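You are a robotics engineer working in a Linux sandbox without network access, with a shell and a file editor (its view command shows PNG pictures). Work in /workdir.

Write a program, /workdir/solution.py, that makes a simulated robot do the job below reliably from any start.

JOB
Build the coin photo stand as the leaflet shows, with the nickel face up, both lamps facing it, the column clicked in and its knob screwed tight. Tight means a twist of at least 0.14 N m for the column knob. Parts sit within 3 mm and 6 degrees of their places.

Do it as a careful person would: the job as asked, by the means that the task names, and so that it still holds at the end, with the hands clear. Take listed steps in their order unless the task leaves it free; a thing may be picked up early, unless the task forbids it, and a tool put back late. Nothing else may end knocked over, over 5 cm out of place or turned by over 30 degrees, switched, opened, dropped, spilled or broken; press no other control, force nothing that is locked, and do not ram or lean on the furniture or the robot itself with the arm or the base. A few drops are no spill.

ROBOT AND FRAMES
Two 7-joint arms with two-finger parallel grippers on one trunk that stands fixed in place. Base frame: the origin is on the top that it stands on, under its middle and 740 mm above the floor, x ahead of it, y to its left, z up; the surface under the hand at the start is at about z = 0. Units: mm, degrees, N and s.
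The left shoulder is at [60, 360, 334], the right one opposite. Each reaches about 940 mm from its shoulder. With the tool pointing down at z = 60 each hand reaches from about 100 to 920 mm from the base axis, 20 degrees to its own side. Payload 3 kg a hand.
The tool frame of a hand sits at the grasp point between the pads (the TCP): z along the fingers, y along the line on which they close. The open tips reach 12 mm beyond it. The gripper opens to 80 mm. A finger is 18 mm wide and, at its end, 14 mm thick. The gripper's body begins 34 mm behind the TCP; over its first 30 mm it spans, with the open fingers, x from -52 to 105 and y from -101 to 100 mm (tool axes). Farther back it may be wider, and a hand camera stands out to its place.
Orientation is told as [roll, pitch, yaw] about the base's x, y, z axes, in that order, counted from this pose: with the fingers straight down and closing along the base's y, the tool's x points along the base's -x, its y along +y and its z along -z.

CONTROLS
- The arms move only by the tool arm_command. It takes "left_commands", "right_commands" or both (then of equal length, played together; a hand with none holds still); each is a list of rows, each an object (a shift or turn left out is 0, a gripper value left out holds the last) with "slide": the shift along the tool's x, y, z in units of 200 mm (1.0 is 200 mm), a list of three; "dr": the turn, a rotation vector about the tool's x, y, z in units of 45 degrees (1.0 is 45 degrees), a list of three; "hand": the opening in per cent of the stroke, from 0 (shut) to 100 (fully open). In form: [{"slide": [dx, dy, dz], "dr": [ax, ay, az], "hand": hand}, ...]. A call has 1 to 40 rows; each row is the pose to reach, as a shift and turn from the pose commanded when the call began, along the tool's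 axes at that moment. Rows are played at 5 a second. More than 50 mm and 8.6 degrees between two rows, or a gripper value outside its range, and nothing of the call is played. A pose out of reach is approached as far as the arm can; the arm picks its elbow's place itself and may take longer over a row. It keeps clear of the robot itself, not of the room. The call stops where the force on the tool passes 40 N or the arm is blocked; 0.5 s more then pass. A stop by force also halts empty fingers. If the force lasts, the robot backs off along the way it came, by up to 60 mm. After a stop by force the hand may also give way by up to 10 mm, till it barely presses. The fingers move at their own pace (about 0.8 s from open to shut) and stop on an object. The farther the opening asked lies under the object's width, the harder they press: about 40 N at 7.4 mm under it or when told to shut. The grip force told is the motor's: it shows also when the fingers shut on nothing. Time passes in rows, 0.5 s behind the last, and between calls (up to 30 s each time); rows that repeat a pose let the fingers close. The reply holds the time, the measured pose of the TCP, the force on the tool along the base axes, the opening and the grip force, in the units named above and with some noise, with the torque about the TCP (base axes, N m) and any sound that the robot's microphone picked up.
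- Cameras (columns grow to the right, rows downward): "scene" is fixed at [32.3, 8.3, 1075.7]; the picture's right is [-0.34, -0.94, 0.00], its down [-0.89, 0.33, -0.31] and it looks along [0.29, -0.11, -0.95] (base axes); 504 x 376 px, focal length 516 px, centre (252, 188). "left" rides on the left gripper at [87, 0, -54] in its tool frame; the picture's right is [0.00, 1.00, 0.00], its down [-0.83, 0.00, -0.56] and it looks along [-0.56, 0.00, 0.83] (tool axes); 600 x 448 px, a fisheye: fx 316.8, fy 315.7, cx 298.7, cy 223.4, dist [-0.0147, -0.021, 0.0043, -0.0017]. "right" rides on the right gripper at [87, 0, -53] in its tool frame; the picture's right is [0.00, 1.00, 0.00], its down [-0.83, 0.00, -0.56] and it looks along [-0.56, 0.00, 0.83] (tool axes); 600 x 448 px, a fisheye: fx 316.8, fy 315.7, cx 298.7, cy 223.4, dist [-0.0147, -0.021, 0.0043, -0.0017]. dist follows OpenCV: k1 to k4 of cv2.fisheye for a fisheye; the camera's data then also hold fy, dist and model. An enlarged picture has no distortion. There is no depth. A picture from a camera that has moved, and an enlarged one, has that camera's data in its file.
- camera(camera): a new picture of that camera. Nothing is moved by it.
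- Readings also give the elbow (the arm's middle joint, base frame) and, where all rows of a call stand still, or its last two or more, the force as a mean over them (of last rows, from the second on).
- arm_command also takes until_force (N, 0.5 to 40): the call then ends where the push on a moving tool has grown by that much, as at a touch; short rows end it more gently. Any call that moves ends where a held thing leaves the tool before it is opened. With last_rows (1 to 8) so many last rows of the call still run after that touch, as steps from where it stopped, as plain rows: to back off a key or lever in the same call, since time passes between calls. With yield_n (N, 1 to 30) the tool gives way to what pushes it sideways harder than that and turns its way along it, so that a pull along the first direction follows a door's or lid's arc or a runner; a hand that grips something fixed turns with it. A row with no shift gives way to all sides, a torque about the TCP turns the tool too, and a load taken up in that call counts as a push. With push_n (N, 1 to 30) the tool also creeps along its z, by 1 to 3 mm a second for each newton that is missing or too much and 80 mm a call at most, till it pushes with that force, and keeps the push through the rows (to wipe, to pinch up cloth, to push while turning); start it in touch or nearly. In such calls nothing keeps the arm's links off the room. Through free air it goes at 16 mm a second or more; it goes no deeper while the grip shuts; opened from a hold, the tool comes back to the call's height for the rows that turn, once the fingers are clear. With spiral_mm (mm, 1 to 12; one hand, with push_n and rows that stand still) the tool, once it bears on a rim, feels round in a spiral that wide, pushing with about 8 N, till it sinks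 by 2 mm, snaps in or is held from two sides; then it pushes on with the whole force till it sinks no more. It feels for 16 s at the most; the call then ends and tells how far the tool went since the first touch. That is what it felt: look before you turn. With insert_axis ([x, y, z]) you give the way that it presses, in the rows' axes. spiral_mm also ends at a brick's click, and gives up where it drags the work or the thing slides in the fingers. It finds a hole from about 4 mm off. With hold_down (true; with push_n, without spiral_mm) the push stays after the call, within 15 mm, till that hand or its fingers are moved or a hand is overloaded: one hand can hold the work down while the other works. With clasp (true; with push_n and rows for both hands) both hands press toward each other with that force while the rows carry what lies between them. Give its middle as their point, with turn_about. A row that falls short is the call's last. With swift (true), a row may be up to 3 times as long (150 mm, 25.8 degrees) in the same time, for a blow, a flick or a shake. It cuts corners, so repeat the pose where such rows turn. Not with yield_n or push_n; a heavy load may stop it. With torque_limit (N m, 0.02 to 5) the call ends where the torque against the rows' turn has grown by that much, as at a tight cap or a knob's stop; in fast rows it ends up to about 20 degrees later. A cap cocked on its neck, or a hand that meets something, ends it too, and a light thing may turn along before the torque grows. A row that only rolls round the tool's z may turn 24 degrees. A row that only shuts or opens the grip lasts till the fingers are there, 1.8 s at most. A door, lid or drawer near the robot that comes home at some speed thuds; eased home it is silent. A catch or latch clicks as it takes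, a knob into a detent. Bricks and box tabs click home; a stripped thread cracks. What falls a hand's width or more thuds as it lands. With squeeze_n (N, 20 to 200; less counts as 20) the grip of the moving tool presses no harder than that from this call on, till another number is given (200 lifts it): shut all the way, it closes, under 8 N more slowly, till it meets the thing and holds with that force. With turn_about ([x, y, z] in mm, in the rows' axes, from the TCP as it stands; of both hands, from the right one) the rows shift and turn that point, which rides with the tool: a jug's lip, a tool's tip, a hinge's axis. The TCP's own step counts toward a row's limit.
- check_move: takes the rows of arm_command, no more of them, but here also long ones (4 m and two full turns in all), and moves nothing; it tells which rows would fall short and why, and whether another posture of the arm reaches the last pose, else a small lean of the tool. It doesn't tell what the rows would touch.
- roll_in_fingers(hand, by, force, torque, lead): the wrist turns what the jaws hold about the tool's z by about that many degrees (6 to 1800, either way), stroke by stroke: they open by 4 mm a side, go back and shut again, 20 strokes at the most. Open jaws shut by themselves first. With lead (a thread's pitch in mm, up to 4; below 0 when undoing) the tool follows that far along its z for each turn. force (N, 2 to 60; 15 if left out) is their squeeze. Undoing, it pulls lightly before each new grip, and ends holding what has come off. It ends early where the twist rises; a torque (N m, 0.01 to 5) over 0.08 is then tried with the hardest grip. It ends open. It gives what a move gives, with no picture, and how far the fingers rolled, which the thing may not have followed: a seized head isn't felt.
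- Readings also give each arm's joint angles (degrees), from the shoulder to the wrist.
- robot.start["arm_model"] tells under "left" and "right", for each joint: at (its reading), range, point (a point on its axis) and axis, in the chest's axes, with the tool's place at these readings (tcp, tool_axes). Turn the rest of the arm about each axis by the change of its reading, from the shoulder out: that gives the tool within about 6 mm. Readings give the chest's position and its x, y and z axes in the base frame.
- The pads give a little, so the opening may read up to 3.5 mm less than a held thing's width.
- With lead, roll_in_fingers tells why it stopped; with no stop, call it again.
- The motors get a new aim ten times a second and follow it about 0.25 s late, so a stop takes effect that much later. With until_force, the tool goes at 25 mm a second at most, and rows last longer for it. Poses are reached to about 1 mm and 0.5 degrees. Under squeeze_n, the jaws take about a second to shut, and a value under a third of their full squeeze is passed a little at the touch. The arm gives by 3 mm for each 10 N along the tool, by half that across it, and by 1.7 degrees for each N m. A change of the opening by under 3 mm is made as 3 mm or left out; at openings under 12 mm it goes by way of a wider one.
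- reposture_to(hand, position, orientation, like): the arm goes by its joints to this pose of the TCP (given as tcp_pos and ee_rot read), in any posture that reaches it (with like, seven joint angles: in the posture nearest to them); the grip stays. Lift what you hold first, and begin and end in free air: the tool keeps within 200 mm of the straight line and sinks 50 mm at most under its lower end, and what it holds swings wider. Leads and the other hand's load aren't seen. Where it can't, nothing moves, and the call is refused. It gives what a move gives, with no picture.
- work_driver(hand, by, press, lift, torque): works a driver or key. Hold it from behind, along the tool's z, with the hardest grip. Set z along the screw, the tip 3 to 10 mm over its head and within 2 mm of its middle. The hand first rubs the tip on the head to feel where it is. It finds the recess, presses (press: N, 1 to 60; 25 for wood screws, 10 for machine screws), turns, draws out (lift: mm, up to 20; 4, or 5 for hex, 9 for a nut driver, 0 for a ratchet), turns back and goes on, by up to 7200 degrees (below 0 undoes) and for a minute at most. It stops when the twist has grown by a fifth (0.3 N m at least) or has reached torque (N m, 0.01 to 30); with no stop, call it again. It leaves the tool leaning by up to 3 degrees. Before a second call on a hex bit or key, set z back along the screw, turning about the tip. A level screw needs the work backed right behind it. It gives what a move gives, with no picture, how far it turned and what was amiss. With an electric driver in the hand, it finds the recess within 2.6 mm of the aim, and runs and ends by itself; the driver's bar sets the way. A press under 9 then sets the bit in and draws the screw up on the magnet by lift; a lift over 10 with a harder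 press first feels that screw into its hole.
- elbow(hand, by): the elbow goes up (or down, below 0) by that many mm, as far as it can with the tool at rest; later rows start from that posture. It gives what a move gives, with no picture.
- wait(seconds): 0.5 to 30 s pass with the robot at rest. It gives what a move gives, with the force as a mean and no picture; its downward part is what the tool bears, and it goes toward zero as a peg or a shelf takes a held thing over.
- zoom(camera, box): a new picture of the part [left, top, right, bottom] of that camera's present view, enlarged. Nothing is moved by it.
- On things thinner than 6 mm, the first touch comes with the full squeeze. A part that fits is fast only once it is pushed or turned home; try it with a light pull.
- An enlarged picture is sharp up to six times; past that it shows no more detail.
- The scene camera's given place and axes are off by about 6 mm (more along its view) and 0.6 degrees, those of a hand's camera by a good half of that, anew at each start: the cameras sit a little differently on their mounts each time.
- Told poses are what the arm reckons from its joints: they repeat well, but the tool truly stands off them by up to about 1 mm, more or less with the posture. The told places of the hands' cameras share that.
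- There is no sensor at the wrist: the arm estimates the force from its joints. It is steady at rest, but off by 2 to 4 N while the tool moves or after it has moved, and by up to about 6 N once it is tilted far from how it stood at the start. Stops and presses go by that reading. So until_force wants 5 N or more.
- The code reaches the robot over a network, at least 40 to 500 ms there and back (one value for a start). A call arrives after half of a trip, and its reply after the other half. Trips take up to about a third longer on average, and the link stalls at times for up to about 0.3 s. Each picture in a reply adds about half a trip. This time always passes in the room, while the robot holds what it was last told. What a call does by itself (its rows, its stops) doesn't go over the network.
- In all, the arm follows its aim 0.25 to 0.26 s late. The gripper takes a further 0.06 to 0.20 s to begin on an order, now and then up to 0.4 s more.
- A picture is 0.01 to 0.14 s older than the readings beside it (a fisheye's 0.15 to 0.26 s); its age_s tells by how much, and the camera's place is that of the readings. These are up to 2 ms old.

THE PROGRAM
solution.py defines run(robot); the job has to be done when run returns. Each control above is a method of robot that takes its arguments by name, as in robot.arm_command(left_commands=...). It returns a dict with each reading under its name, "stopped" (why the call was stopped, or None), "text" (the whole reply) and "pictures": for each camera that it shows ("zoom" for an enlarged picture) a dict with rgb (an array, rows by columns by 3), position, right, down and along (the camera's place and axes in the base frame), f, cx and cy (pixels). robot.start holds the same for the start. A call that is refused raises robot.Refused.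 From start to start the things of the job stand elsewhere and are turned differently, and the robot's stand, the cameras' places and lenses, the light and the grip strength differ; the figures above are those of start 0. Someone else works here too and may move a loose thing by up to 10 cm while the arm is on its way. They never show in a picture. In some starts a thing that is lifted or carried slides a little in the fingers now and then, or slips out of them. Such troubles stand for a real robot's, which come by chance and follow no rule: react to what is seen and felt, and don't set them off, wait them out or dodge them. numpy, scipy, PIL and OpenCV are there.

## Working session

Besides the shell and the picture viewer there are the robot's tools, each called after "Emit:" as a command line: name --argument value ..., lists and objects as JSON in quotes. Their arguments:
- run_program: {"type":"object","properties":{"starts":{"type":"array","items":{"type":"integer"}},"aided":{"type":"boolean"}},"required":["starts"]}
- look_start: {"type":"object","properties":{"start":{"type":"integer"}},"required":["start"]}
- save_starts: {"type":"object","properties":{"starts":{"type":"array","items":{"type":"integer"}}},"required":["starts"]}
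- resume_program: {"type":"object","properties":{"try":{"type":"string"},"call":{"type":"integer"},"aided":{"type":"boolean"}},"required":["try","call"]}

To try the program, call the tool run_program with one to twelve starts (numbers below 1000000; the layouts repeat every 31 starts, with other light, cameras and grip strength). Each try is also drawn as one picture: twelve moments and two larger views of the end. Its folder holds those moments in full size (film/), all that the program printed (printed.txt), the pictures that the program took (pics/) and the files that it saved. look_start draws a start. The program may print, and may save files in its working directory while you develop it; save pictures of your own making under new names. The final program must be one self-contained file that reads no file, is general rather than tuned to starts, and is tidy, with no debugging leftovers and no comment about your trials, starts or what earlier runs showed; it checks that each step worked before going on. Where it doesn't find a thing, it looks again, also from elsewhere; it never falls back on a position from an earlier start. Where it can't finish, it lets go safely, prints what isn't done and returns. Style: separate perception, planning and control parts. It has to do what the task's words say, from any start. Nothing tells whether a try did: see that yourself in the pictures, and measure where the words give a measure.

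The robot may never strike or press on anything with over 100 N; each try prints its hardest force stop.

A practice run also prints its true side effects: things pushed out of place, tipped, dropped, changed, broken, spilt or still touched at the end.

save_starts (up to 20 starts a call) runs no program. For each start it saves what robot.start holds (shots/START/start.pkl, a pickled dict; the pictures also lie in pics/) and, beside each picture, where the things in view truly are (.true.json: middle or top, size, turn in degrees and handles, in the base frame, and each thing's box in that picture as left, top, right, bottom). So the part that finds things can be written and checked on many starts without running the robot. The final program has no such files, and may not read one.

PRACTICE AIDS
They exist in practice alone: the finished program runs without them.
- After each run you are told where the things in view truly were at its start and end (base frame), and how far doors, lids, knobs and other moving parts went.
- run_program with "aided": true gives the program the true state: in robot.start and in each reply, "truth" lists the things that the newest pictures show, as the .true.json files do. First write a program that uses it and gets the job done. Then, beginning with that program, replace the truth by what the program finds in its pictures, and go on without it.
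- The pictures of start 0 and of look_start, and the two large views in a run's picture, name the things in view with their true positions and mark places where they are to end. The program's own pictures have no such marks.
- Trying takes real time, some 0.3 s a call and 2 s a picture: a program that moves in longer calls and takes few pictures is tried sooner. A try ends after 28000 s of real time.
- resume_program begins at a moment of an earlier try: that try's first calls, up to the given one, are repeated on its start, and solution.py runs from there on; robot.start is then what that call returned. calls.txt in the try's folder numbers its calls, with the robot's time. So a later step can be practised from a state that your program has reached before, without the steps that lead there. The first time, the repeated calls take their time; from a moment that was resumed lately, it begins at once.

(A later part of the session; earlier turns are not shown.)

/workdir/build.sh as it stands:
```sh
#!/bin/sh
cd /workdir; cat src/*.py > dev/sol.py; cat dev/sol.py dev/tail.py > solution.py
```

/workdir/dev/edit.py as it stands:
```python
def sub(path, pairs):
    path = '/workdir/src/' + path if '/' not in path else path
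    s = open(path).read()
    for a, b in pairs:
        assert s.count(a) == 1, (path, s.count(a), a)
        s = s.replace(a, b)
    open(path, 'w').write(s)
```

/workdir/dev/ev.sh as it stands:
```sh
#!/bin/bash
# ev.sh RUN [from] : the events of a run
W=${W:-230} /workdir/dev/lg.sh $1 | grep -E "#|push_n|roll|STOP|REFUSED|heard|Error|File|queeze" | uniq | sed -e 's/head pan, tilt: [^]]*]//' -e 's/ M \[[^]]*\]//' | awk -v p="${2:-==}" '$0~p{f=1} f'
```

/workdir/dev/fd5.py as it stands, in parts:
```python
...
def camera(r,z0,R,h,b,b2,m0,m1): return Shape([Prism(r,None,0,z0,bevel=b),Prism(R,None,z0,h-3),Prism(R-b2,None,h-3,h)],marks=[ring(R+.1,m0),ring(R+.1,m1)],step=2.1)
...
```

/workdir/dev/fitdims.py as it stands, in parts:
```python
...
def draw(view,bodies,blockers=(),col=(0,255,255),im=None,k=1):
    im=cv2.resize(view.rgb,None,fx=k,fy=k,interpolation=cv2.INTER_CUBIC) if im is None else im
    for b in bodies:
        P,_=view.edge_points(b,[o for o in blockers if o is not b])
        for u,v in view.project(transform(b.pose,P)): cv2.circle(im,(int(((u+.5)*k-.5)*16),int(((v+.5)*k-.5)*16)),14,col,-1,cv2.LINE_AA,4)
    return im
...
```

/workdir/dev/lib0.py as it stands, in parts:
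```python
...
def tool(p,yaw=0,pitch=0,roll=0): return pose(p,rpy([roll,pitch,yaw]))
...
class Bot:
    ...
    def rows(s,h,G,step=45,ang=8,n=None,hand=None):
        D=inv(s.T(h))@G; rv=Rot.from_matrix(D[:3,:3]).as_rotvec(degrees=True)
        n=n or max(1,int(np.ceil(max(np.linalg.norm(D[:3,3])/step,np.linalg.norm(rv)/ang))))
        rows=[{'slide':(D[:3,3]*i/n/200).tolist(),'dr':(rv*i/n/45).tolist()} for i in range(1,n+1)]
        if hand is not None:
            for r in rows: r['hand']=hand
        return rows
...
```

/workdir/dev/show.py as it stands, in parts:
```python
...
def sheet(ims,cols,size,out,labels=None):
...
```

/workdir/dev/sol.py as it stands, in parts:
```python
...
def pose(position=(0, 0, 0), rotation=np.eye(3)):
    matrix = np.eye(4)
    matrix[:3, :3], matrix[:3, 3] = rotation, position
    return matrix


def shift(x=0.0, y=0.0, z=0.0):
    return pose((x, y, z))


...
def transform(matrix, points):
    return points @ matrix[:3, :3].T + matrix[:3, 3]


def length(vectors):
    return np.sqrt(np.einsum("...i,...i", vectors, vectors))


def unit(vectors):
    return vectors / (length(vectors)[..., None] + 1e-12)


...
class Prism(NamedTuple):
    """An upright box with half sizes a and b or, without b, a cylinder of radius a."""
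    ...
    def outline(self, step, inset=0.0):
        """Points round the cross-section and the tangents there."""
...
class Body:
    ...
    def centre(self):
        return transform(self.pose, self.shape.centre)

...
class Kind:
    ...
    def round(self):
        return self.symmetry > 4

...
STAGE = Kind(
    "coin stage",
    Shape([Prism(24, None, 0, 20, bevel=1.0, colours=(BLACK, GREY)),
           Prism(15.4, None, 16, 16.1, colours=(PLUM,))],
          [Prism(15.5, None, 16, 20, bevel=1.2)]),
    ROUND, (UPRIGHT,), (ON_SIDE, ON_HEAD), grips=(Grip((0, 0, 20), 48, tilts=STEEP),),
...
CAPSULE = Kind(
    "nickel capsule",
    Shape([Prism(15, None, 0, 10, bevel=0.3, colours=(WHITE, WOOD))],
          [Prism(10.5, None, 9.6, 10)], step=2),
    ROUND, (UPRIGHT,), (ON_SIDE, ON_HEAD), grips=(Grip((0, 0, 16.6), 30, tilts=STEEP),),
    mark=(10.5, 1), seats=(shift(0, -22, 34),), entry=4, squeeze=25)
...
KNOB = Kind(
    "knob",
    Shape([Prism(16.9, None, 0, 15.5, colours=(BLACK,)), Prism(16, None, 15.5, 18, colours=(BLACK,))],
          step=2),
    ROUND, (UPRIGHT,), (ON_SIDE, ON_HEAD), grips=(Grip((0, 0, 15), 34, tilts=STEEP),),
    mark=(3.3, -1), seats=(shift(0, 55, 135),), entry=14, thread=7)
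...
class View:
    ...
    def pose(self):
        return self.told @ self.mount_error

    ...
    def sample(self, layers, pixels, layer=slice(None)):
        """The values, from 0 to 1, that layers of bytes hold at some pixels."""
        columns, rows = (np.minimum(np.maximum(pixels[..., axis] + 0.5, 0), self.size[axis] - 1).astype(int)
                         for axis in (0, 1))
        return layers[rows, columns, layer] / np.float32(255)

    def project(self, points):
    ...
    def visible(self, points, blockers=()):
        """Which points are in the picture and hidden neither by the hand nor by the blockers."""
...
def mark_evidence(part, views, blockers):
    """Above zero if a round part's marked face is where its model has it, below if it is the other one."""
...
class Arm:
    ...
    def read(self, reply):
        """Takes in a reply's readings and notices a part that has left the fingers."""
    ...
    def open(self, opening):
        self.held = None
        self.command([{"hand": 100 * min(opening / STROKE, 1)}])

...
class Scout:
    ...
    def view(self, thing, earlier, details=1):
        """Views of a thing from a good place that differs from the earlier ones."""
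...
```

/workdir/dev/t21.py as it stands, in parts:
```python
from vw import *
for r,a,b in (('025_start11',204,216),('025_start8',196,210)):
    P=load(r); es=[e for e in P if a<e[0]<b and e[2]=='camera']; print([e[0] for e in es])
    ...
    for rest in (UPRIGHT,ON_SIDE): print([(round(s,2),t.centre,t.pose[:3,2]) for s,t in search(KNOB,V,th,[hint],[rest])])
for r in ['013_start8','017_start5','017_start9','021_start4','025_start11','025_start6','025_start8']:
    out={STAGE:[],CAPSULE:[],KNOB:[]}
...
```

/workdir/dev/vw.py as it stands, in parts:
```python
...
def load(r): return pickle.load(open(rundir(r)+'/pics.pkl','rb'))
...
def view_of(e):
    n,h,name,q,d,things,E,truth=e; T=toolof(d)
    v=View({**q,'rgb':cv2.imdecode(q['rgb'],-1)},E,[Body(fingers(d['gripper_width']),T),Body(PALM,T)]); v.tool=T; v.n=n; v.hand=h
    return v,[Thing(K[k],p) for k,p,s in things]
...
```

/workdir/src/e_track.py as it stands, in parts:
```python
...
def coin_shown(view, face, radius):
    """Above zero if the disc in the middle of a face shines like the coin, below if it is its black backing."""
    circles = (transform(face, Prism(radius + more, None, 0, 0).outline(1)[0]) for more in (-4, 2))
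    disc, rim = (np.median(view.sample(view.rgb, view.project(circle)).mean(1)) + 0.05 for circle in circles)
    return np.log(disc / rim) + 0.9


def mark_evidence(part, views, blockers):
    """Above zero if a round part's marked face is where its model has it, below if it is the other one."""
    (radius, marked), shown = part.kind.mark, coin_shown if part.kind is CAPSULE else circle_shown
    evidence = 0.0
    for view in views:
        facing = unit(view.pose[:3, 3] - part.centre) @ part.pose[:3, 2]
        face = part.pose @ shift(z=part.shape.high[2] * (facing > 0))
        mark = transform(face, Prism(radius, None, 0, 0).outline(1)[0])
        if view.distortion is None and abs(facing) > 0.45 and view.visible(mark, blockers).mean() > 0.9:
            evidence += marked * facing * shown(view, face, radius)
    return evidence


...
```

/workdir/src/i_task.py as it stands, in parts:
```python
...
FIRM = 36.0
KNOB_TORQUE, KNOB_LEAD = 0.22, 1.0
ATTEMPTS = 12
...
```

```bash
cd /workdir/dev && export OMP_NUM_THREADS=1 && grep -n -B6 -A8 "turned over" ../runs/026_start15/log.txt | cut -c1-120 | grep -E "camera|turned"; grep -n -B12 "turned over knob" ../runs/026_start13/log.txt | cut -c1-120 | grep -E "camera|turned"; cat > t22.py <<'E'
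from vw import *
ims=[]
for r in sorted(os.path.basename(d) for d in glob.glob('../runs/026*')):
    out={STAGE:[],CAPSULE:[],KNOB:[]}
    for e in load(r):
        if e[2]!='zoom' or e[4]['gripper_width']<36: continue
        v,th=view_of(e)
        for c in th:
            if c.kind in out and (length(v.tool[:3,3]-c.centre)>25) and len(out[c.kind])<16 and v.visible(c.centre[None]).all():
                m=mark_evidence(c,[v],[t.bulk for t in th if t is not c])
                if m: out[c.kind].append('%d:%.2f'%(e[0],m))
                if m<0: ims.append(draw(v,[c])); cv2.putText(ims[-1],r[4:]+' %d'%e[0],(5,25),0,1,(255,255,0),2)
    print(r,'S',*out[STAGE],'C',*out[CAPSULE],' K',*out[KNOB])
sheet(ims[:12],4,(350,350),'m.png')
E
python3 t22.py
```

```text
180-192 camera
182:   # turned over nickel capsule
185-197 camera
60-62 camera
62-66 camera
65-71 camera
66:   # turned over knob
452-479 camera
461-488 camera
463:   # turned over knob
026_start0 S 45:0.18 64:0.18 83:0.31 88:0.23 114:0.30 C 119:0.30 125:0.30 131:0.45 156:0.38 212:0.35 788:1.17  K 471:0.08 541:0.16 586:0.37 596:0.39 646:0.37
026_start13 S 49:0.18 53:0.20 63:0.18 81:0.31 86:0.26 110:0.30 C 116:0.39 124:0.62 153:0.28 214:0.98 219:1.05 246:0.90 280:0.37 561:0.44  K 460:0.17 461:0.17 465:0.16 466:0.15 473:0.13 474:0.12 489:-0.27 496:0.12
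026_start15 S 44:0.21 48:0.19 62:0.20 82:0.31 88:0.21 115:0.29 C 44:0.30 127:0.47 137:0.34 161:0.17 166:0.26 193:0.00 198:0.34 238:0.61 610:0.47  K 500:0.12 506:0.25 514:0.06 538:0.22 543:0.15
026_start3 S 48:0.27 67:0.20 77:0.31 82:0.28 106:0.30 C 115:0.57 121:0.49 151:0.24 195:0.77 455:0.75 593:0.55  K 367:0.17 430:-0.12 431:-0.13 435:-0.12 436:-0.11 465:0.30 475:0.33 510:0.30 517:0.27 573:0.06 578:0.19
026_start6 S 45:0.23 50:0.28 63:0.22 67:0.21 77:0.30 82:0.25 106:0.28 C 116:0.23 120:0.28 126:0.16 154:0.23 197:0.62 617:0.51  K 55:-0.11 72:-0.10 489:0.48 495:0.33 531:0.28 539:0.35
026_start9 S 48:0.19 62:0.19 80:0.32 85:0.28 110:0.32 C 115:0.24 119:0.20 124:0.20 133:0.23 173:0.68 191:0.43 197:0.26 224:0.20 265:0.64 716:0.58  K 647:0.40 652:0.26
```

View /workdir/dev/m.png

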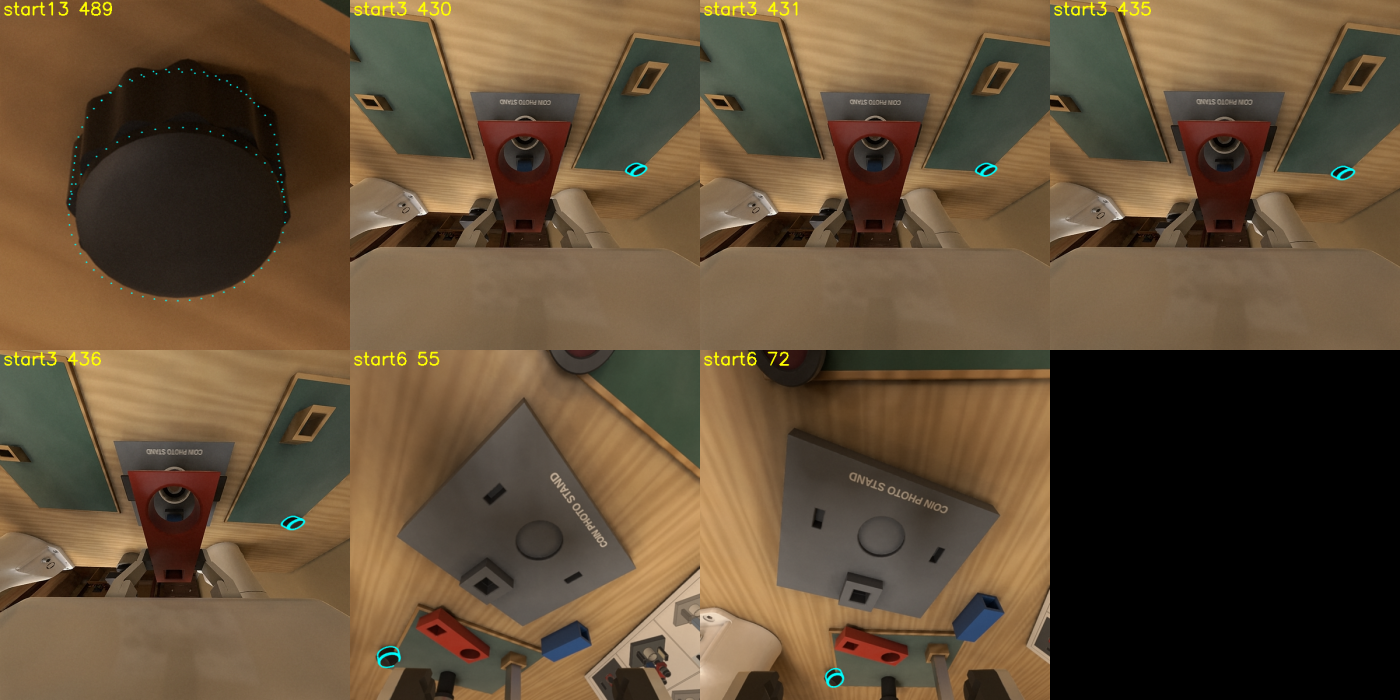

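```bash
cd /workdir/dev && export OMP_NUM_THREADS=1 && cat > t20.py <<'E'
from vw import *
ims=[]; rows=[]
def ring(r): return Prism(r,None,0,0).outline(1)[0]
for r in ['013_start8','017_start5','017_start9','021_start4','025_start11','025_start6','025_start8']+sorted(os.path.basename(d) for d in glob.glob('../runs/026*')):
    for e in load(r):
        if e[2]!='zoom' or (r<'026' and e[0]>350) or e[0]>260 and r>'026': continue
        v,th=view_of(e)
        for c in th:
            if c.kind is CAPSULE and length(v.project(c.centre)-v.size/2)<60:
                facing = unit(v.pose[:3, 3] - c.centre) @ c.pose[:3, 2]
                if abs(facing)<0.45: continue
                face=c.pose@shift(z=10*(facing>0)); bl=[t.bulk for t in th if t is not c]
                if v.visible(transform(face,ring(10.5)),bl).mean()<0.9: continue
                def val(rs): return v.sample(v.rgb,v.project(transform(face,np.concatenate([ring(x) for x in rs])))).mean(1)
                a=val((3,5,7,8.5)); b=val((12.5,))
                rows.append((np.log((np.median(a)+.05)/(np.median(b)+.05)),np.log((np.median(a)+.0)/(np.median(b)+.0)),np.log(np.percentile(a,90)/np.median(b)),np.log(np.percentile(a,90)/np.percentile(b,25)),np.log(np.percentile(a,90)/np.percentile(a,10)),facing,r,e[0],e[4]['gripper_width']))
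                p=v.project(transform(face,ring(17))); lo=np.maximum(p.min(0),0).astype(int); hi=p.max(0).astype(int)
                im=cv2.resize(v.rgb[lo[1]:hi[1],lo[0]:hi[0]],(150,150)); cv2.putText(im,'%s %d'%(r[:3]+r[9:],e[0]),(2,12),0,.4,(255,255,0),1); ims.append(im)
o=np.argsort([x[1] for x in rows])[:18]
for i in o: print(np.array(rows[i][:6]),*rows[i][6:])
sheet([ims[i] for i in o],9,(150,150),'m.png')
E
python3 t20.py
```

```text
[-1.37 -1.9  -1.65 -1.22  0.47  0.62] 025_start8 119 28.4
[-1.37 -1.84 -1.56 -1.16  0.49  0.62] 025_start8 120 28.4
[-1.14 -1.62 -1.12 -0.79  0.83  0.6 ] 025_start11 116 28.5
[-1.28 -1.58 -1.48 -1.39  0.2  -0.73] 026_start13 153 42.8
[-1.11 -1.54 -1.09 -0.79  0.74  0.6 ] 025_start11 117 28.5
[-1.15 -1.53 -1.34 -1.11  0.37 -0.59] 026_start13 166 28.8
[-1.29 -1.51 -1.47 -1.41  0.12  0.82] 025_start11 134 42.6
[-1.26 -1.49 -1.42 -1.4   0.14  0.81] 026_start13 148 0.0
[-0.89 -1.01 -0.89 -0.87  0.23  0.8 ] 026_start15 193 42.6
[-0.77 -1.   -0.72 -0.65  0.92  0.57] 025_start11 124 28.5
[-0.75 -0.98 -0.72 -0.65  0.94  0.57] 025_start11 123 28.5
[-0.83 -0.95 -0.77 -0.6   0.31  0.96] 017_start5 323 42.8
[-0.69 -0.77 -0.65 -0.63  0.24  0.8 ] 026_start15 161 43.6
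[-0.66 -0.75 -0.68 -0.54  0.14  0.68] 026_start6 126 43.0
[-0.66 -0.72 -0.55 -0.24  0.43  0.96] 017_start5 162 44.5
[-0.65 -0.71 -0.63 -0.63  0.16  0.81] 026_start9 224 43.3
[-0.6  -0.69 -0.61 -0.58  0.2   0.8 ] 026_start6 154 43.0
[-0.6  -0.66 -0.61 -0.36  0.12  0.82] 026_start3 151 42.5
```

View /workdir/dev/m.png

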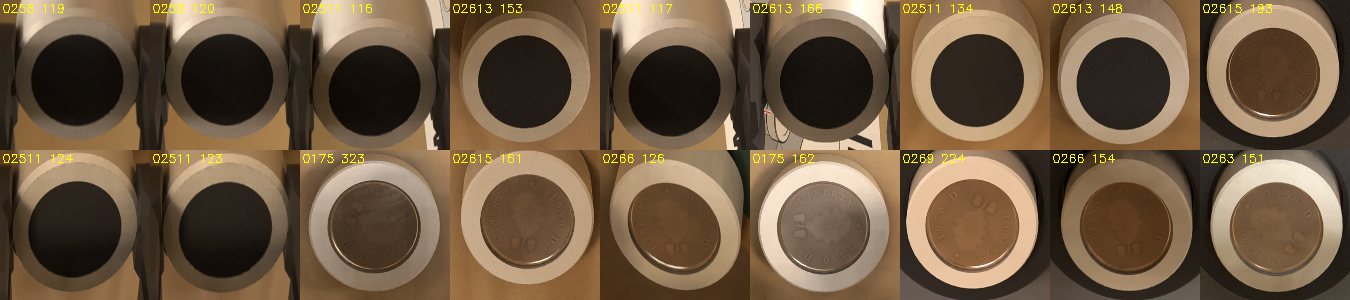

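```bash
cd /workdir/dev && python3 - <<'E'
from edit import sub
sub('e_track.py', [("""    disc, rim = (np.median(view.sample(view.rgb, view.project(circle)).mean(1)) + 0.05 for circle in circles)
    return np.log(disc / rim) + 0.9""","""    disc, rim = (np.median(view.sample(view.rgb, view.project(circle)).mean(1)) + 1e-3 for circle in circles)
    return np.log(disc / rim / 0.28)"""),
("""        facing = unit(view.pose[:3, 3] - part.centre) @ part.pose[:3, 2]
        face = part.pose @ shift(z=part.shape.high[2] * (facing > 0))
        mark = transform(face, Prism(radius, None, 0, 0).outline(1)[0])
        if view.distortion is None and abs(facing) > 0.45 and view.visible(mark, blockers).mean() > 0.9:
""","""        to_eye = view.pose[:3, 3] - part.centre
        facing, pixels_per_mm = unit(to_eye) @ part.pose[:3, 2], view.focal[0] / length(to_eye)
        face = part.pose @ shift(z=part.shape.high[2] * (facing > 0))
        mark = transform(face, Prism(radius, None, 0, 0).outline(1)[0])
        if pixels_per_mm > 4 and abs(facing) > 0.45 and view.visible(mark, blockers).mean() > 0.9:
""")])
E
cd .. && W=200 dev/ev.sh 026_start9 "== nickel capsule 0" | grep -vE "base|miss" | sed -n 1,80p
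```

```text
 # == nickel capsule 0
 # inspect 0.79 [-1.05 0.87 -0.82]
 # inspect 0.78 [-1.19 0.17 -1.31]
 # plan [216.77 383.12 10.97] [-0.38 -0. 0.92] right 9.91 17.58 7.42 [568.08 -340.01 5.76]
 # SETBACK the arm finds no way there
 # == nickel capsule 1
 # inspect 0.78 [-1.03 0.06 -1.26]
 # inspect 0.76 [0.31 0.67 -0.83]
 # plan [217.01 383.11 11.27] [-0.39 0. 0.92] left 14.41 23.92 7.31 [548.33 320.96 5.79]
 # inspect 0.79 [0.08 0.64 -1.94]
147 t297 arm_ l n5 il_force=10 [215.8 383.2 19.7] [6. -13. -141.] w 42.9 g 0.1 F [-0.5 0. 0.5] STOP 
149 t301 arm_ l n4 queeze_n=25 [215.5 384.1 20.5] [6. -13. -141.] w 29.6 g 21.6 F [-1.5 1. 5.1] 
152 reposture_to REFUSED it found no way there; nothing moved {'position': [414.0, 459.0, 117.0], 'orientation': [15.0, 17.0, -106.0], 'like': [-18.0, 1.0, -10.0, 156.0, -114.0, 2.0, -22.0]}
153 # check every row is in reach
 # held 0.41 [-0.91 0.47 2.15 -0.37 11.62 0.26]
165 t321 arm_ l n7 il_force=9 [550.2 319.5 18.9] [-0. -19. -30.] w 29.6 g 21.5 F [1.6 -0.4 1.9] STOP 
 # down [1.92 0.29 -3.68 -0.04 0.02 -0.1]
 # == nickel capsule 2
 # inspect 0.9 [-0.3 0.25 -8.]
 # SETBACK the nickel capsule is not where it was
 # == nickel capsule 3
 # found nickel capsule 0.78 [549.4 320.14 5.52] [0.02 -0.01 1.]
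 # inspect 0.92 [0.17 -0.02 -0.51]
 # plan [549.53 320.07 5.26] [0. -0. 1.] left 0.0 3.87 0.05 seat
 # inspect 0.9 [0.01 0.16 -0.26]
200 t370 arm_ l n4 queeze_n=25 [549.7 320.4 16.8] [0. 0. -90.] w 28.5 g 20.0 F [0.9 -0.2 1.2] 
 # held 0.78 [-0.5 0.19 0.58 0.09 -0.96 0.]
 # held 0.82 [-0.06 -0.07 0.28 0.06 0.32 0.]
217 t391 arm_ l n9 il_force=9 [378.4 41.6 51.1] [0. 1. -94.] w 28.1 g 20.2 F [0.8 -0.2 1.] STOP 
 # down [0.13 0.09 -0.72 -0.06 0.29 -0.07]
 # seated 0.86 [-0.23 -0.68 -0.51 0.16 -0.4 -0.]
 # == diffuser tube 0
 # inspect 0.92 [-3.61 2.18 -0.29]
 # plan [359.13 248.35 28.09] [-0. -0. 1.] right 0.01 1.03 0.02 seat
 # inspect 0.87 [2.06 0.06 -0.03]
242 t429 arm_ r n4 queeze_n=20 [359.8 248.2 38.6] [0. 0. 15.] w 55.5 g 18.3 F [0.4 0.5 1.8] 
 # held 0.69 [-0.92 0.54 1.41 0.22 0.48 0.]
 # held 0.73 [-0.16 -0.01 -0.16 0.05 0.03 -0.]
258 t450 arm_ r n3 il_force=11 [377.5 40.9 54.5] [0. 0. 176.] w 55.5 g 18.5 F [-0.2 -0.8 0.5] STOP 
 # down [-0.35 -0.47 -0.57 -0.16 0.29 -0.26]
 # seated 0.76 [-0.45 -0.81 -0.26 0.02 0.38 -0.]
 # == lamp 0
 # inspect 0.84 [-0.31 0.28 -0.21]
 # plan [318.86 452.97 8.14] [-0.32 0.95 -0.] left 45.0 14.4 45.0 [550.17 320.1 0.]
 # inspect 0.9 [1.27 0.5 0.04]
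283 t485 arm_ l n4 queeze_n=60 [309.4 482.2 18.] [0. 45. 109.] w 35.1 g 36.6 F [0.8 -0.3 0.9] 
 # held 0.85 [3.46 0.22 3.08 0.31 0.2 -0.18]
293 t501 arm_ l n7 il_force=9 [559.4 325.2 71.5] [0. -45. -150.] w 35.1 g 36.7 F [0.3 0. -1.4] STOP 
 # down [-0.28 0.16 0.27 -0. -0.06 -0.21]
 # == lamp 1
 # inspect 0.25 [-5.98 -0.76 -0.]
 # SETBACK the lamp is not where it was
 # == lamp 2
 # found lamp 0.74 [517.76 301.66 8.29] [-0.86 -0.5 -0.01]
 # inspect 0.73 [-2.31 3.89 -0.59]
 # plan [379.49 369.83 43.83] [-0. -0. 1.] right 0.03 2.85 0.02 seat
 # inspect 0.71 [0.49 0.88 -1.28]
332 t560 arm_ r n4 queeze_n=60 [379.4 371.1 63.5] [-1. 0. 80.] w 35.9 g 37.1 F [1.1 -0.8 3.2] 
 # held 0.63 [0.71 0.28 -0.94 0.08 -0.81 -0.04]
 # held 0.62 [0.39 -0.11 -0.28 -0.12 0.11 -0.15]
348 t579 arm_ r n3 il_force=11 [398.9 105.3 65.4] [0. 0. 72.] w 35.9 g 36.9 F [0.2 1.4 1.7] STOP 
 # down [-0.14 -0.7 -0.75 -0.21 -0.01 0.2]
 # seated 0.6 [-0.06 1.28 -2.63 1.97 -0.09 0.2]
 # == lamp 0
 # inspect 0.81 [0.53 -0.17 -0.26]
 # plan [518.02 301.62 8.14] [-0.86 -0.5 -0.] left 29.99 11.07 30.0 [366. 240.1 16.4]
 # inspect 0.88 [-0.37 -0.21 0.09]
375 t629 arm_ l n4 queeze_n=60 [531.9 309.6 17.8] [0. 30. 30.] w 35.1 g 36.9 F [-1.2 0.2 -0.8] 
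 # held 0.83 [0.05 0.2 0.27 -0.04 0.96 0.17]
387 t645 arm_ l n7 il_force=9 [346.6 240.1 25.6] [0. 29. 1.] w 35.1 g 37.3 F [-0.3 1.3 -0.7] STOP 
 # down [0.2 0.28 -0.22 0.06 -0.09 -0.13]
 # == lamp 1
 # inspect 0.75 [0.22 -0.12 -0.06]
 # plan [330.22 239.88 16.14] [-1. -0.01 0.] left 15.0 19.19 75.0 [550.1 320.17 0.]
 # inspect 0.84 [-0.07 -0.78 -0.26]
406 t680 arm_ l n4 queeze_n=60 [305.2 238.6 29.7] [-0. -15. 1.] w 35.1 g 36.7 F [0.3 0.2 1.4] 
410 reposture_to REFUSED it found no way there; nothing moved {'position': [404.0, 51.0, 253.0], 'orientation': [-30.0, -32.0, -20.0], 'like': [76.0, -16.0, -29.0, 154.0, 85.0, 7.0, -65.0]}
411 # check every row is in reach
 # held 0.78 [-0.79 -0.74 0.13 -0.1 0.04 0.07]
424 t705 arm_ l n7 il_force=9 [557.4 331.7 62.4] [-0. 75. 60.] w 35.1 g 37.0 F [-2. 1.1 0.1] STOP 
```

```bash
cd /workdir/dev && export OMP_NUM_THREADS=1 && grep -E "^(28[3-9]|29[0-9]|30[0-2]) " ../runs/026_start9/log.txt | sed -E 's/ +/ /g' | cut -c1-190; python3 vw.py 026_start9 290 291 301
```

```text
283 t485 arm_ l commands=4 queeze_n=60 [309.4 482.2 18. ] [ 0. 45. 109.] w 35.1 g 36.6 F [ 0.8 -0.3 0.9] M [ 0.27 -0.04 0.1 ] 
284 t488 arm_ l commands=7 [309.2 482.5 48.2] [ 0. 45. 109.] w 35.1 g 37.3 F [-0.4 -0.5 -2.8] M [-0.1 -0.02 0.16] 
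285 t489 arm_ l commands=2 [309.1 482.1 78.1] [ 0. 45. 109.] w 35.1 g 36.4 F [ 0.2 -0.3 -1.7] M [0.02 0.22 0.1 ] 
286 t492 repo l [457.5 436.5 90.3] [-46. -3. -21.] q [-19,21,-4,133,37,67,-74] w 35.1 g 36.8 F [-1.3 1.6 -2. ] M [0.01 0. 0.23] dq1 
287 t495 repo l [558.8 324.9 94.3] [ -0. -45. -149.] q [-2,36,-1,104,19,82,-163] w 35.1 g 37.1 F [-1.9 1.6 -1.3] M [ 0.13 -0.05 0.17] dq0 
289 camera
292 t499 arm_ l commands=4 [558.9 324.7 75.9] [ 0. -45. -150.] w 35.1 g 36.1 F [-1.3 1. 0.3] M [ 0.34 -0.02 0.03] 
293 t501 arm_ l commands=7 il_force=9 [559.4 325.2 71.5] [ 0. -45. -150.] w 35.1 g 36.7 F [ 0.3 0. -1.4] M [0.22 0.16 0.09] STOP 
295 t503 arm_ l commands=1 [558.5 324.7 71.5] [ 0. -45. -150.] w 49.2 g 0.0 F [-0.4 -0.5 -0.5] M [0.35 0.04 0.02] 
296 t505 arm_ l commands=6 [558.7 324.7 96.5] [ 0. -45. -150.] w 49.2 g 0.0 F [-0.2 0.7 -1.5] M [0.13 0.08 0.01] 
297 t506 arm_ l commands=1 [558.8 324.7 126.4] [ 0. -45. -150.] w 49.2 g 0.0 F [-1.2 -1.4 -1.7] M [0.36 0.08 0.01] 
298 t508 repo l [555.6 328.7 207.7] [ 0. -12. -120.] q [5,4,-4,132,14,50,-129] w 49.2 g 0.1 F [ 1.4 0.5 -0.5] M [0.1 0.37 0.07] dq2 
299 t509 repo l [555.1 328.5 147.7] [ 0. -12. -120.] q [5,11,-3,134,17,42,-132] w 49.2 g 0.1 F [ 0.5 -0.1 0.8] M [0.09 0.13 0.14] dq2 
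301 camera
```

View /workdir/dev/m.png

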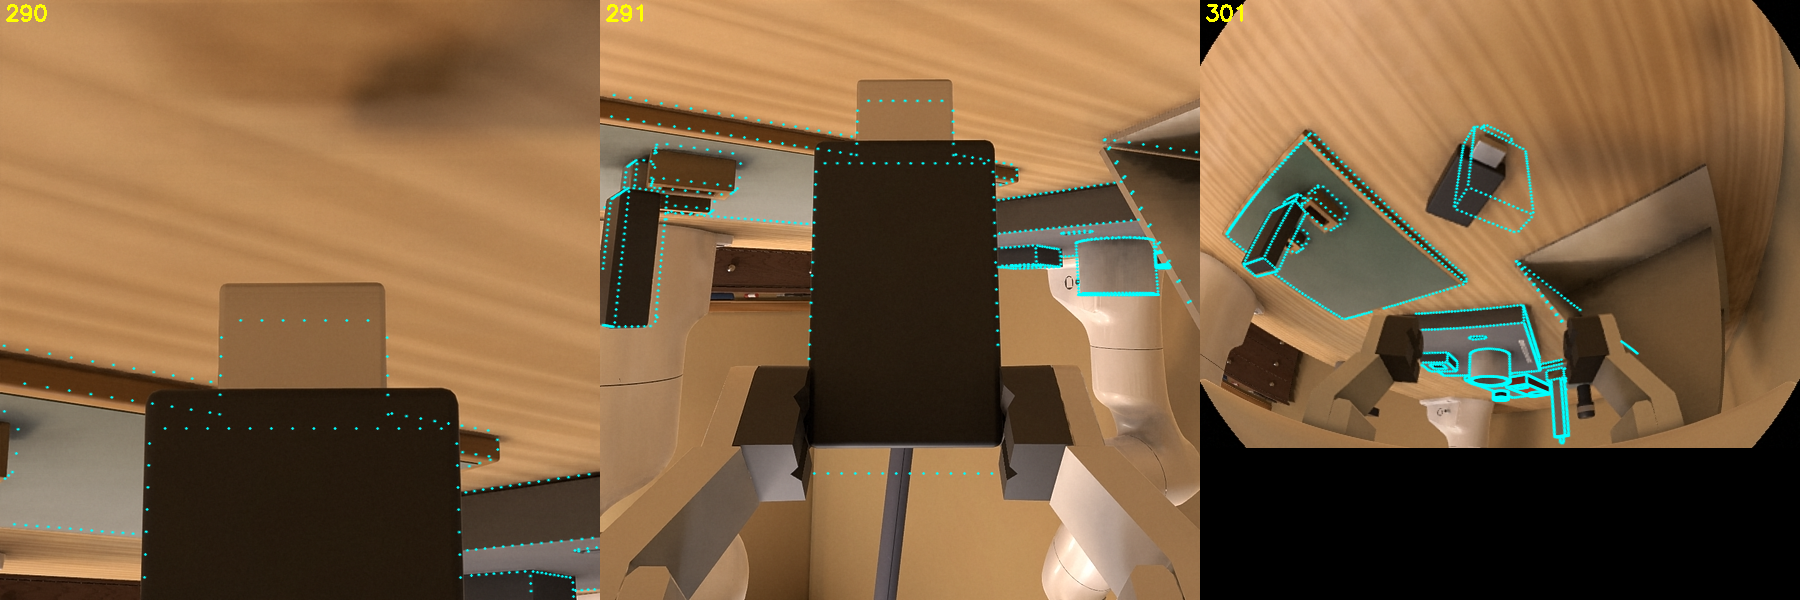

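```bash
cd /workdir && grep -n -A3 "roll_in" runs/026_start6/calls.txt | cut -c1-150 | tail -12; for r in runs/026*; do grep " roll " $r/log.txt | tail -1 | sed -E 's/ +/ /g' | cut -c1-520; done; grep " roll " runs/026_start6/log.txt | sed -E 's/ +/ /g' | cut -c1-420
```

```text
562:562 843.9 s roll_in_fingers
563:563 910.0 s roll_in_fingers
564:564 936.1 s roll_in_fingers
565-565 937.1 s arm_command
566-566 938.8 s arm_command
567-567 939.6 s arm_command
670 t1042 roll r by=1800 force=20 torque=0.22 lead=1.0 [416.3 -72.7 150.6] [-1. -0. 66.] w 50.7 g 0.0 F [-0.4 0.2 -0.5] M [-0.05 0.02 -0.09] STOP fingers rolled: 111.0 strokes: 3 stopped: the twist at the wrist rose to the torque asked for
519 t986 roll l by=1800 force=20 torque=0.22 lead=1.0 [299.9 36. 149.7] [ -0. 1. -130.] w 50.6 g 0.1 F [ 0.2 1.1 -0.7] M [-0.13 0.11 -0.05] STOP fingers rolled: 111.0 strokes: 3 stopped: the twist at the wrist rose to the torque asked for
566 t882 roll l by=1800 force=20 torque=0.22 lead=1.0 [436.1 66.9 151. ] [ 1. -0. -111.] w 50.5 g 0.0 F [-0.5 0.1 0.1] M [-0.14 0.2 0.08] STOP fingers rolled: 300.0 strokes: 4 stopped: the twist at the wrist rose to the torque asked for
541 t883 roll l by=1800 force=20 torque=0.22 lead=1.0 [ 234.3 -159.5 150.2] [ 0. -0. -112.] w 50.6 g 0.0 F [ 0.4 -1.8 -0.6] M [ 0. -0.18 0.04] STOP fingers rolled: 209.0 strokes: 4 stopped: the twist at the wrist rose to the torque asked for
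564 t936 roll l by=1800 force=20 torque=0.22 lead=1.0 [ 284.5 -205. 149.6] [ 0. 0. 133.] w 51.3 g 0.0 F [-1.1 -0.2 -0.9] M [ 0.16 0.04 -0.05] STOP fingers rolled: 135.0 strokes: 3 stopped: the twist at the wrist rose to the torque asked for
674 t1221 roll l by=1800 force=20 torque=0.22 lead=1.0 [305.2 65.1 149.6] [ 1. 0. -136.] w 51.4 g 0.1 F [-1. 0. 0.4] M [ 0.01 -0.05 0.15] STOP fingers rolled: 286.0 strokes: 4 stopped: the twist at the wrist rose to the torque asked for
562 t844 roll l by=1800 force=20 torque=0.22 lead=1.0 [ 284.5 -204.9 153.9] [-0. 0. 69.] w 51.3 g 0.0 F [-2.3 1. 0.3] M [-0.01 -0.36 -0.1 ] fingers rolled: 1080.0 strokes: 7
563 t910 roll l by=1800 force=20 torque=0.22 lead=1.0 [ 284.8 -204.8 150.5] [ 0. 0. 69.] w 51.3 g 0.1 F [-2.7 -1.3 -1.4] M [ 0.29 -0.29 -0.12] fingers rolled: 900.0 strokes: 6
564 t936 roll l by=1800 force=20 torque=0.22 lead=1.0 [ 284.5 -205. 149.6] [ 0. 0. 133.] w 51.3 g 0.0 F [-1.1 -0.2 -0.9] M [ 0.16 0.04 -0.05] STOP fingers rolled: 135.0 strokes: 3 stopped: the twist at the wrist rose to the torque asked for
```

```bash
cd /workdir && cat > solution.py <<'E'
import numpy as np
def run(robot):
    def knob(r):
        return [{k:v for k,v in t.items() if k not in("name","box","size")} for t in r.get("truth",[]) if "knob" in t["name"]]
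    r=robot.arm_command(left_commands=[{"hand":0}]*6,squeeze_n=200)
    print(r["left_gripper_width"],r["left_grip_force"],r["left_ee_rot"],r["left_torque"], knob(robot.camera(camera="left")))
    for step in [0.5]*3+[-0.5]*3+[-0.5]*8+[-1.5]*8:
        robot.arm_command(left_commands=[{"dr":[0,0,step/45]}]*2)
        r=robot.wait(seconds=0.6)
        print(step,r["left_ee_rot"][2],r["left_torque"][2],[t.get("turn_deg",t.get("turn",t)) for t in knob(robot.camera(camera="left"))] if step<0 else "")
E
```

```text
(no output)
```

Emit:
resume_program --try "026_start6" --call 564 --aided true

```text
start 6: the program ran to its end; ended at 994 s after 65 calls; force stops 0; side effects: ps knob is still touched; picture: runs/027_start6/film.png
truly, at the start (base frame, mm): photo stand base middle [304.0, -153.0, 20.0], turned 160.0 degrees; coin stage middle [250.0, 12.0, 18.0], turned -44.0 degrees; nickel capsule middle [221.0, 149.0, 11.0], turned -37.0 degrees; diffuser tube middle [349.0, 87.0, 28.0], turned 140.0 degrees; plug-in lamp middle [277.0, 240.0, 36.0], turned -146.0 degrees; plug-in lamp middle [518.0, 132.0, 18.0], turned 151.0 degrees; height spacer middle [455.0, -278.0, 16.0], turned -46.0 degrees; camera arm middle [297.0, -354.0, 18.0], turned 60.0 degrees; macro camera middle [329.0, -500.0, 49.0], turned 20.0 degrees; square column middle [412.0, -375.0, 80.0], turned -93.0 degrees; column knob middle [211.0, -479.0, 17.0], turned 62.0 degrees; photo stand leaflet middle [627.0, -149.0, 133.0], turned -77.0 degrees; camera parts board middle [339.0, -437.0, 14.0], turned -93.0 degrees; stage parts board middle [335.0, 95.0, 11.0], turned -90.0 degrees
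truly, at the end (base frame, mm): photo stand base middle [303.0, -153.0, 20.0], turned 160.0 degrees; coin stage middle [310.0, -132.0, 28.0], turned -50.0 degrees; nickel capsule middle [311.0, -132.0, 39.0], turned 141.0 degrees; diffuser tube middle [311.0, -133.0, 44.0], turned -75.0 degrees; plug-in lamp middle [249.0, -110.0, 46.0], turned 70.0 degrees; plug-in lamp middle [373.0, -155.0, 46.0], turned -110.0 degrees; height spacer middle [285.0, -205.0, 78.0], turned -20.0 degrees; camera arm middle [298.0, -167.0, 125.0], turned 160.0 degrees; macro camera middle [329.0, -500.0, 49.0], turned 20.0 degrees; column knob middle [285.0, -205.0, 146.0], turned 91.0 degrees; camera parts board middle [339.0, -437.0, 14.0], turned -93.0 degrees; stage parts board middle [335.0, 95.0, 11.0], turned -90.0 degrees; photo stand leaflet middle [627.0, -149.0, 133.0], turned -77.0 degrees
33.2 35.0 [0.4, 0.3, 133.0] [0.17, 0.04, -0.05] [{'centre': [285.0, -205.0, 146.0], 'yaw': 76.0, 'tilt': 0, 'foot_top_z': [136.0, 156.0]}]
0.5 132.8 0.13 
0.5 132.7 0.18 
0.5 132.1 0.21 
-0.5 132.2 0.0 [{'centre': [285.0, -205.0, 146.0], 'yaw': 75.0, 'tilt': 0, 'foot_top_z': [136.0, 156.0]}]
-0.5 132.4 -0.18 [{'centre': [285.0, -205.0, 146.0], 'yaw': 75.0, 'tilt': 0, 'foot_top_z': [136.0, 156.0]}]
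-0.5 132.5 -0.27 [{'centre': [285.0, -205.0, 146.0], 'yaw': 75.0, 'tilt': 0, 'foot_top_z': [136.0, 156.0]}]
-0.5 133.1 -0.22 [{'centre': [285.0, -205.0, 146.0], 'yaw': 76.0, 'tilt': 0, 'foot_top_z': [136.0, 156.0]}]
-0.5 133.7 -0.24 [{'centre': [285.0, -205.0, 146.0], 'yaw': 76.0, 'tilt': 0, 'foot_top_z': [136.0, 156.0]}]
-0.5 133.8 -0.27 [{'centre': [285.0, -205.0, 146.0], 'yaw': 76.0, 'tilt': 0, 'foot_top_z': [136.0, 156.0]}]
-0.5 134.4 -0.28 [{'centre': [285.0, -205.0, 146.0], 'yaw': 77.0, 'tilt': 0, 'foot_top_z': [136.0, 156.0]}]
-0.5 135.0 -0.31 [{'centre': [285.0, -205.0, 146.0], 'yaw': 78.0, 'tilt': 0, 'foot_top_z': [136.0, 156.0]}]
-0.5 135.6 -0.34 [{'centre': [285.0, -205.0, 146.0], 'yaw': 78.0, 'tilt': 0, 'foot_top_z': [136.0, 156.0]}]
-0.5 136.2 -0.32 [{'centre': [285.0, -205.0, 146.0], 'yaw': 79.0, 'tilt': 0, 'foot_top_z': [136.0, 156.0]}]
-0.5 136.2 -0.32 [{'centre': [285.0, -205.0, 146.0], 'yaw': 79.0, 'tilt': 0, 'foot_top_z': [136.0, 156.0]}]
-1.5 138.3 -0.27 [{'centre': [285.0, -205.0, 146.0], 'yaw': 81.0, 'tilt': 0, 'foot_top_z': [136.0, 156.0]}]
-1.5 139.6 -0.34 [{'centre': [285.0, -205.0, 146.0], 'yaw': 82.0, 'tilt': 0, 'foot_top_z': [136.0, 156.0]}]
-1.5 141.2 -0.54 [{'centre': [285.0, -205.0, 146.0], 'yaw': 84.0, 'tilt': 0, 'foot_top_z': [136.0, 156.0]}]
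-1.5 142.7 -0.41 [{'centre': [285.0, -205.0, 146.0], 'yaw': 85.0, 'tilt': 0, 'foot_top_z': [136.0, 156.0]}]
-1.5 144.2 -0.32 [{'centre': [285.0, -205.0, 146.0], 'yaw': 87.0, 'tilt': 0, 'foot_top_z': [136.0, 156.0]}]
-1.5 145.8 -0.2 [{'centre': [285.0, -205.0, 146.0], 'yaw': 88.0, 'tilt': 0, 'foot_top_z': [136.0, 156.0]}]
-1.5 147.2 -0.12 [{'centre': [285.0, -205.0, 146.0], 'yaw': 90.0, 'tilt': 0, 'foot_top_z': [136.0, 156.0]}]
-1.5 148.8 -0.18 [{'centre': [285.0, -205.0, 146.0], 'yaw': 91.0, 'tilt': 0, 'foot_top_z': [136.0, 156.0]}]
```

```bash
cd /workdir && cat > solution.py <<'E'
import numpy as np
def run(robot):
    def yaws():
        r=robot.camera(camera="left")
        return [t["yaw"] for n in ("knob","stand base","camera arm") for t in r.get("truth",[]) if n in t["name"]]
    r=robot.arm_command(left_commands=[{"hand":0}]*6,squeeze_n=200)
    for sign,n in ((-1,8),(1,12)):
        for i in range(n):
            ms=[]
            for k in range(4):
                robot.arm_command(left_commands=[{"dr":[0,0,sign*1.5/45]}]*2)
                r=robot.wait(seconds=0.5); ms.append(r["left_torque"][2])
            print(sign,r["left_ee_rot"][2],ms,round(np.mean(ms),2),yaws())
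E
```

```text
(no output)
```

Emit:
resume_program --try "026_start6" --call 564 --aided true

```text
start 6: the program ran to its end; ended at 1119 s after 181 calls; force stops 0; side effects: ps knob is still touched; picture: runs/028_start6/film.png
truly, at the start (base frame, mm): photo stand base middle [304.0, -153.0, 20.0], turned 160.0 degrees; coin stage middle [250.0, 12.0, 18.0], turned -44.0 degrees; nickel capsule middle [221.0, 149.0, 11.0], turned -37.0 degrees; diffuser tube middle [349.0, 87.0, 28.0], turned 140.0 degrees; plug-in lamp middle [277.0, 240.0, 36.0], turned -146.0 degrees; plug-in lamp middle [518.0, 132.0, 18.0], turned 151.0 degrees; height spacer middle [455.0, -278.0, 16.0], turned -46.0 degrees; camera arm middle [297.0, -354.0, 18.0], turned 60.0 degrees; macro camera middle [329.0, -500.0, 49.0], turned 20.0 degrees; square column middle [412.0, -375.0, 80.0], turned -93.0 degrees; column knob middle [211.0, -479.0, 17.0], turned 62.0 degrees; photo stand leaflet middle [627.0, -149.0, 133.0], turned -77.0 degrees; camera parts board middle [339.0, -437.0, 14.0], turned -93.0 degrees; stage parts board middle [335.0, 95.0, 11.0], turned -90.0 degrees
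truly, at the end (base frame, mm): photo stand base middle [303.0, -153.0, 20.0], turned 160.0 degrees; coin stage middle [310.0, -132.0, 28.0], turned -50.0 degrees; nickel capsule middle [311.0, -132.0, 39.0], turned 141.0 degrees; diffuser tube middle [311.0, -133.0, 44.0], turned -76.0 degrees; plug-in lamp middle [249.0, -110.0, 46.0], turned 70.0 degrees; plug-in lamp middle [373.0, -155.0, 46.0], turned -110.0 degrees; height spacer middle [285.0, -205.0, 78.0], turned -21.0 degrees; camera arm middle [298.0, -167.0, 125.0], turned 159.0 degrees; macro camera middle [329.0, -500.0, 49.0], turned 20.0 degrees; column knob middle [285.0, -205.0, 146.0], turned 73.0 degrees; camera parts board middle [339.0, -437.0, 14.0], turned -93.0 degrees; stage parts board middle [335.0, 95.0, 11.0], turned -90.0 degrees; photo stand leaflet middle [627.0, -149.0, 133.0], turned -77.0 degrees
-1 138.6 [-0.32, -0.34, -0.46, -0.35] -0.37 [81.0, 160.0, 160.0]
-1 144.6 [-0.25, -0.24, -0.29, -0.3] -0.27 [87.0, 160.0, 160.0]
-1 150.7 [-0.26, -0.27, -0.26, -0.3] -0.27 [93.0, 160.0, 160.0]
-1 156.7 [-0.24, -0.21, -0.22, -0.2] -0.22 [99.0, 160.0, 160.0]
-1 162.8 [-0.18, -0.15, -0.18, -0.15] -0.16 [105.0, 160.0, 161.0]
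-1 168.8 [-0.08, -0.08, -0.09, -0.17] -0.11 [111.0, 160.0, 161.0]
-1 174.9 [-0.23, -0.18, -0.16, -0.14] -0.18 [118.0, 160.0, 161.0]
-1 -179.1 [-0.16, -0.16, -0.18, -0.18] -0.17 [124.0, 160.0, 161.0]
1 175.0 [-0.18, -0.18, -0.18, -0.15] -0.17 [118.0, 160.0, 160.0]
1 168.9 [-0.1, -0.17, -0.2, -0.27] -0.18 [112.0, 160.0, 160.0]
1 163.1 [-0.24, -0.17, -0.2, -0.16] -0.19 [107.0, 160.0, 160.0]
1 157.2 [-0.18, -0.27, -0.16, -0.14] -0.19 [101.0, 160.0, 160.0]
1 151.0 [-0.17, -0.1, -0.15, -0.09] -0.13 [96.0, 160.0, 159.0]
1 145.3 [0.0, -0.02, -0.07, -0.02] -0.03 [90.0, 160.0, 159.0]
1 139.1 [0.05, 0.05, -0.04, 0.01] 0.02 [85.0, 160.0, 159.0]
1 133.2 [0.12, 0.13, 0.07, 0.15] 0.12 [80.0, 160.0, 159.0]
1 127.6 [0.13, 0.15, 0.03, 0.04] 0.09 [75.0, 160.0, 159.0]
1 121.6 [0.06, 0.05, -0.12, -0.1] -0.03 [73.0, 160.0, 159.0]
1 116.5 [-0.01, 0.19, 0.4, 0.6] 0.3 [73.0, 160.0, 159.0]
1 109.8 [0.56, 0.62, 0.58, 0.55] 0.58 [73.0, 160.0, 159.0]
```

```bash
cd /workdir && sed -i 's/KNOB_TORQUE, KNOB_LEAD = 0.22, 1.0/KNOB_TORQUE, KNOB_LEAD = 0.26, 1.0/' src/i_task.py && ./build.sh && cp -r src dev/src_bak_029 && python3 -c "import ast;ast.parse(open('solution.py').read())"; rm -rf runs/025*/pics runs/026*/pics runs/027*/pics runs/028*/pics
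```

```text
(no output)
```

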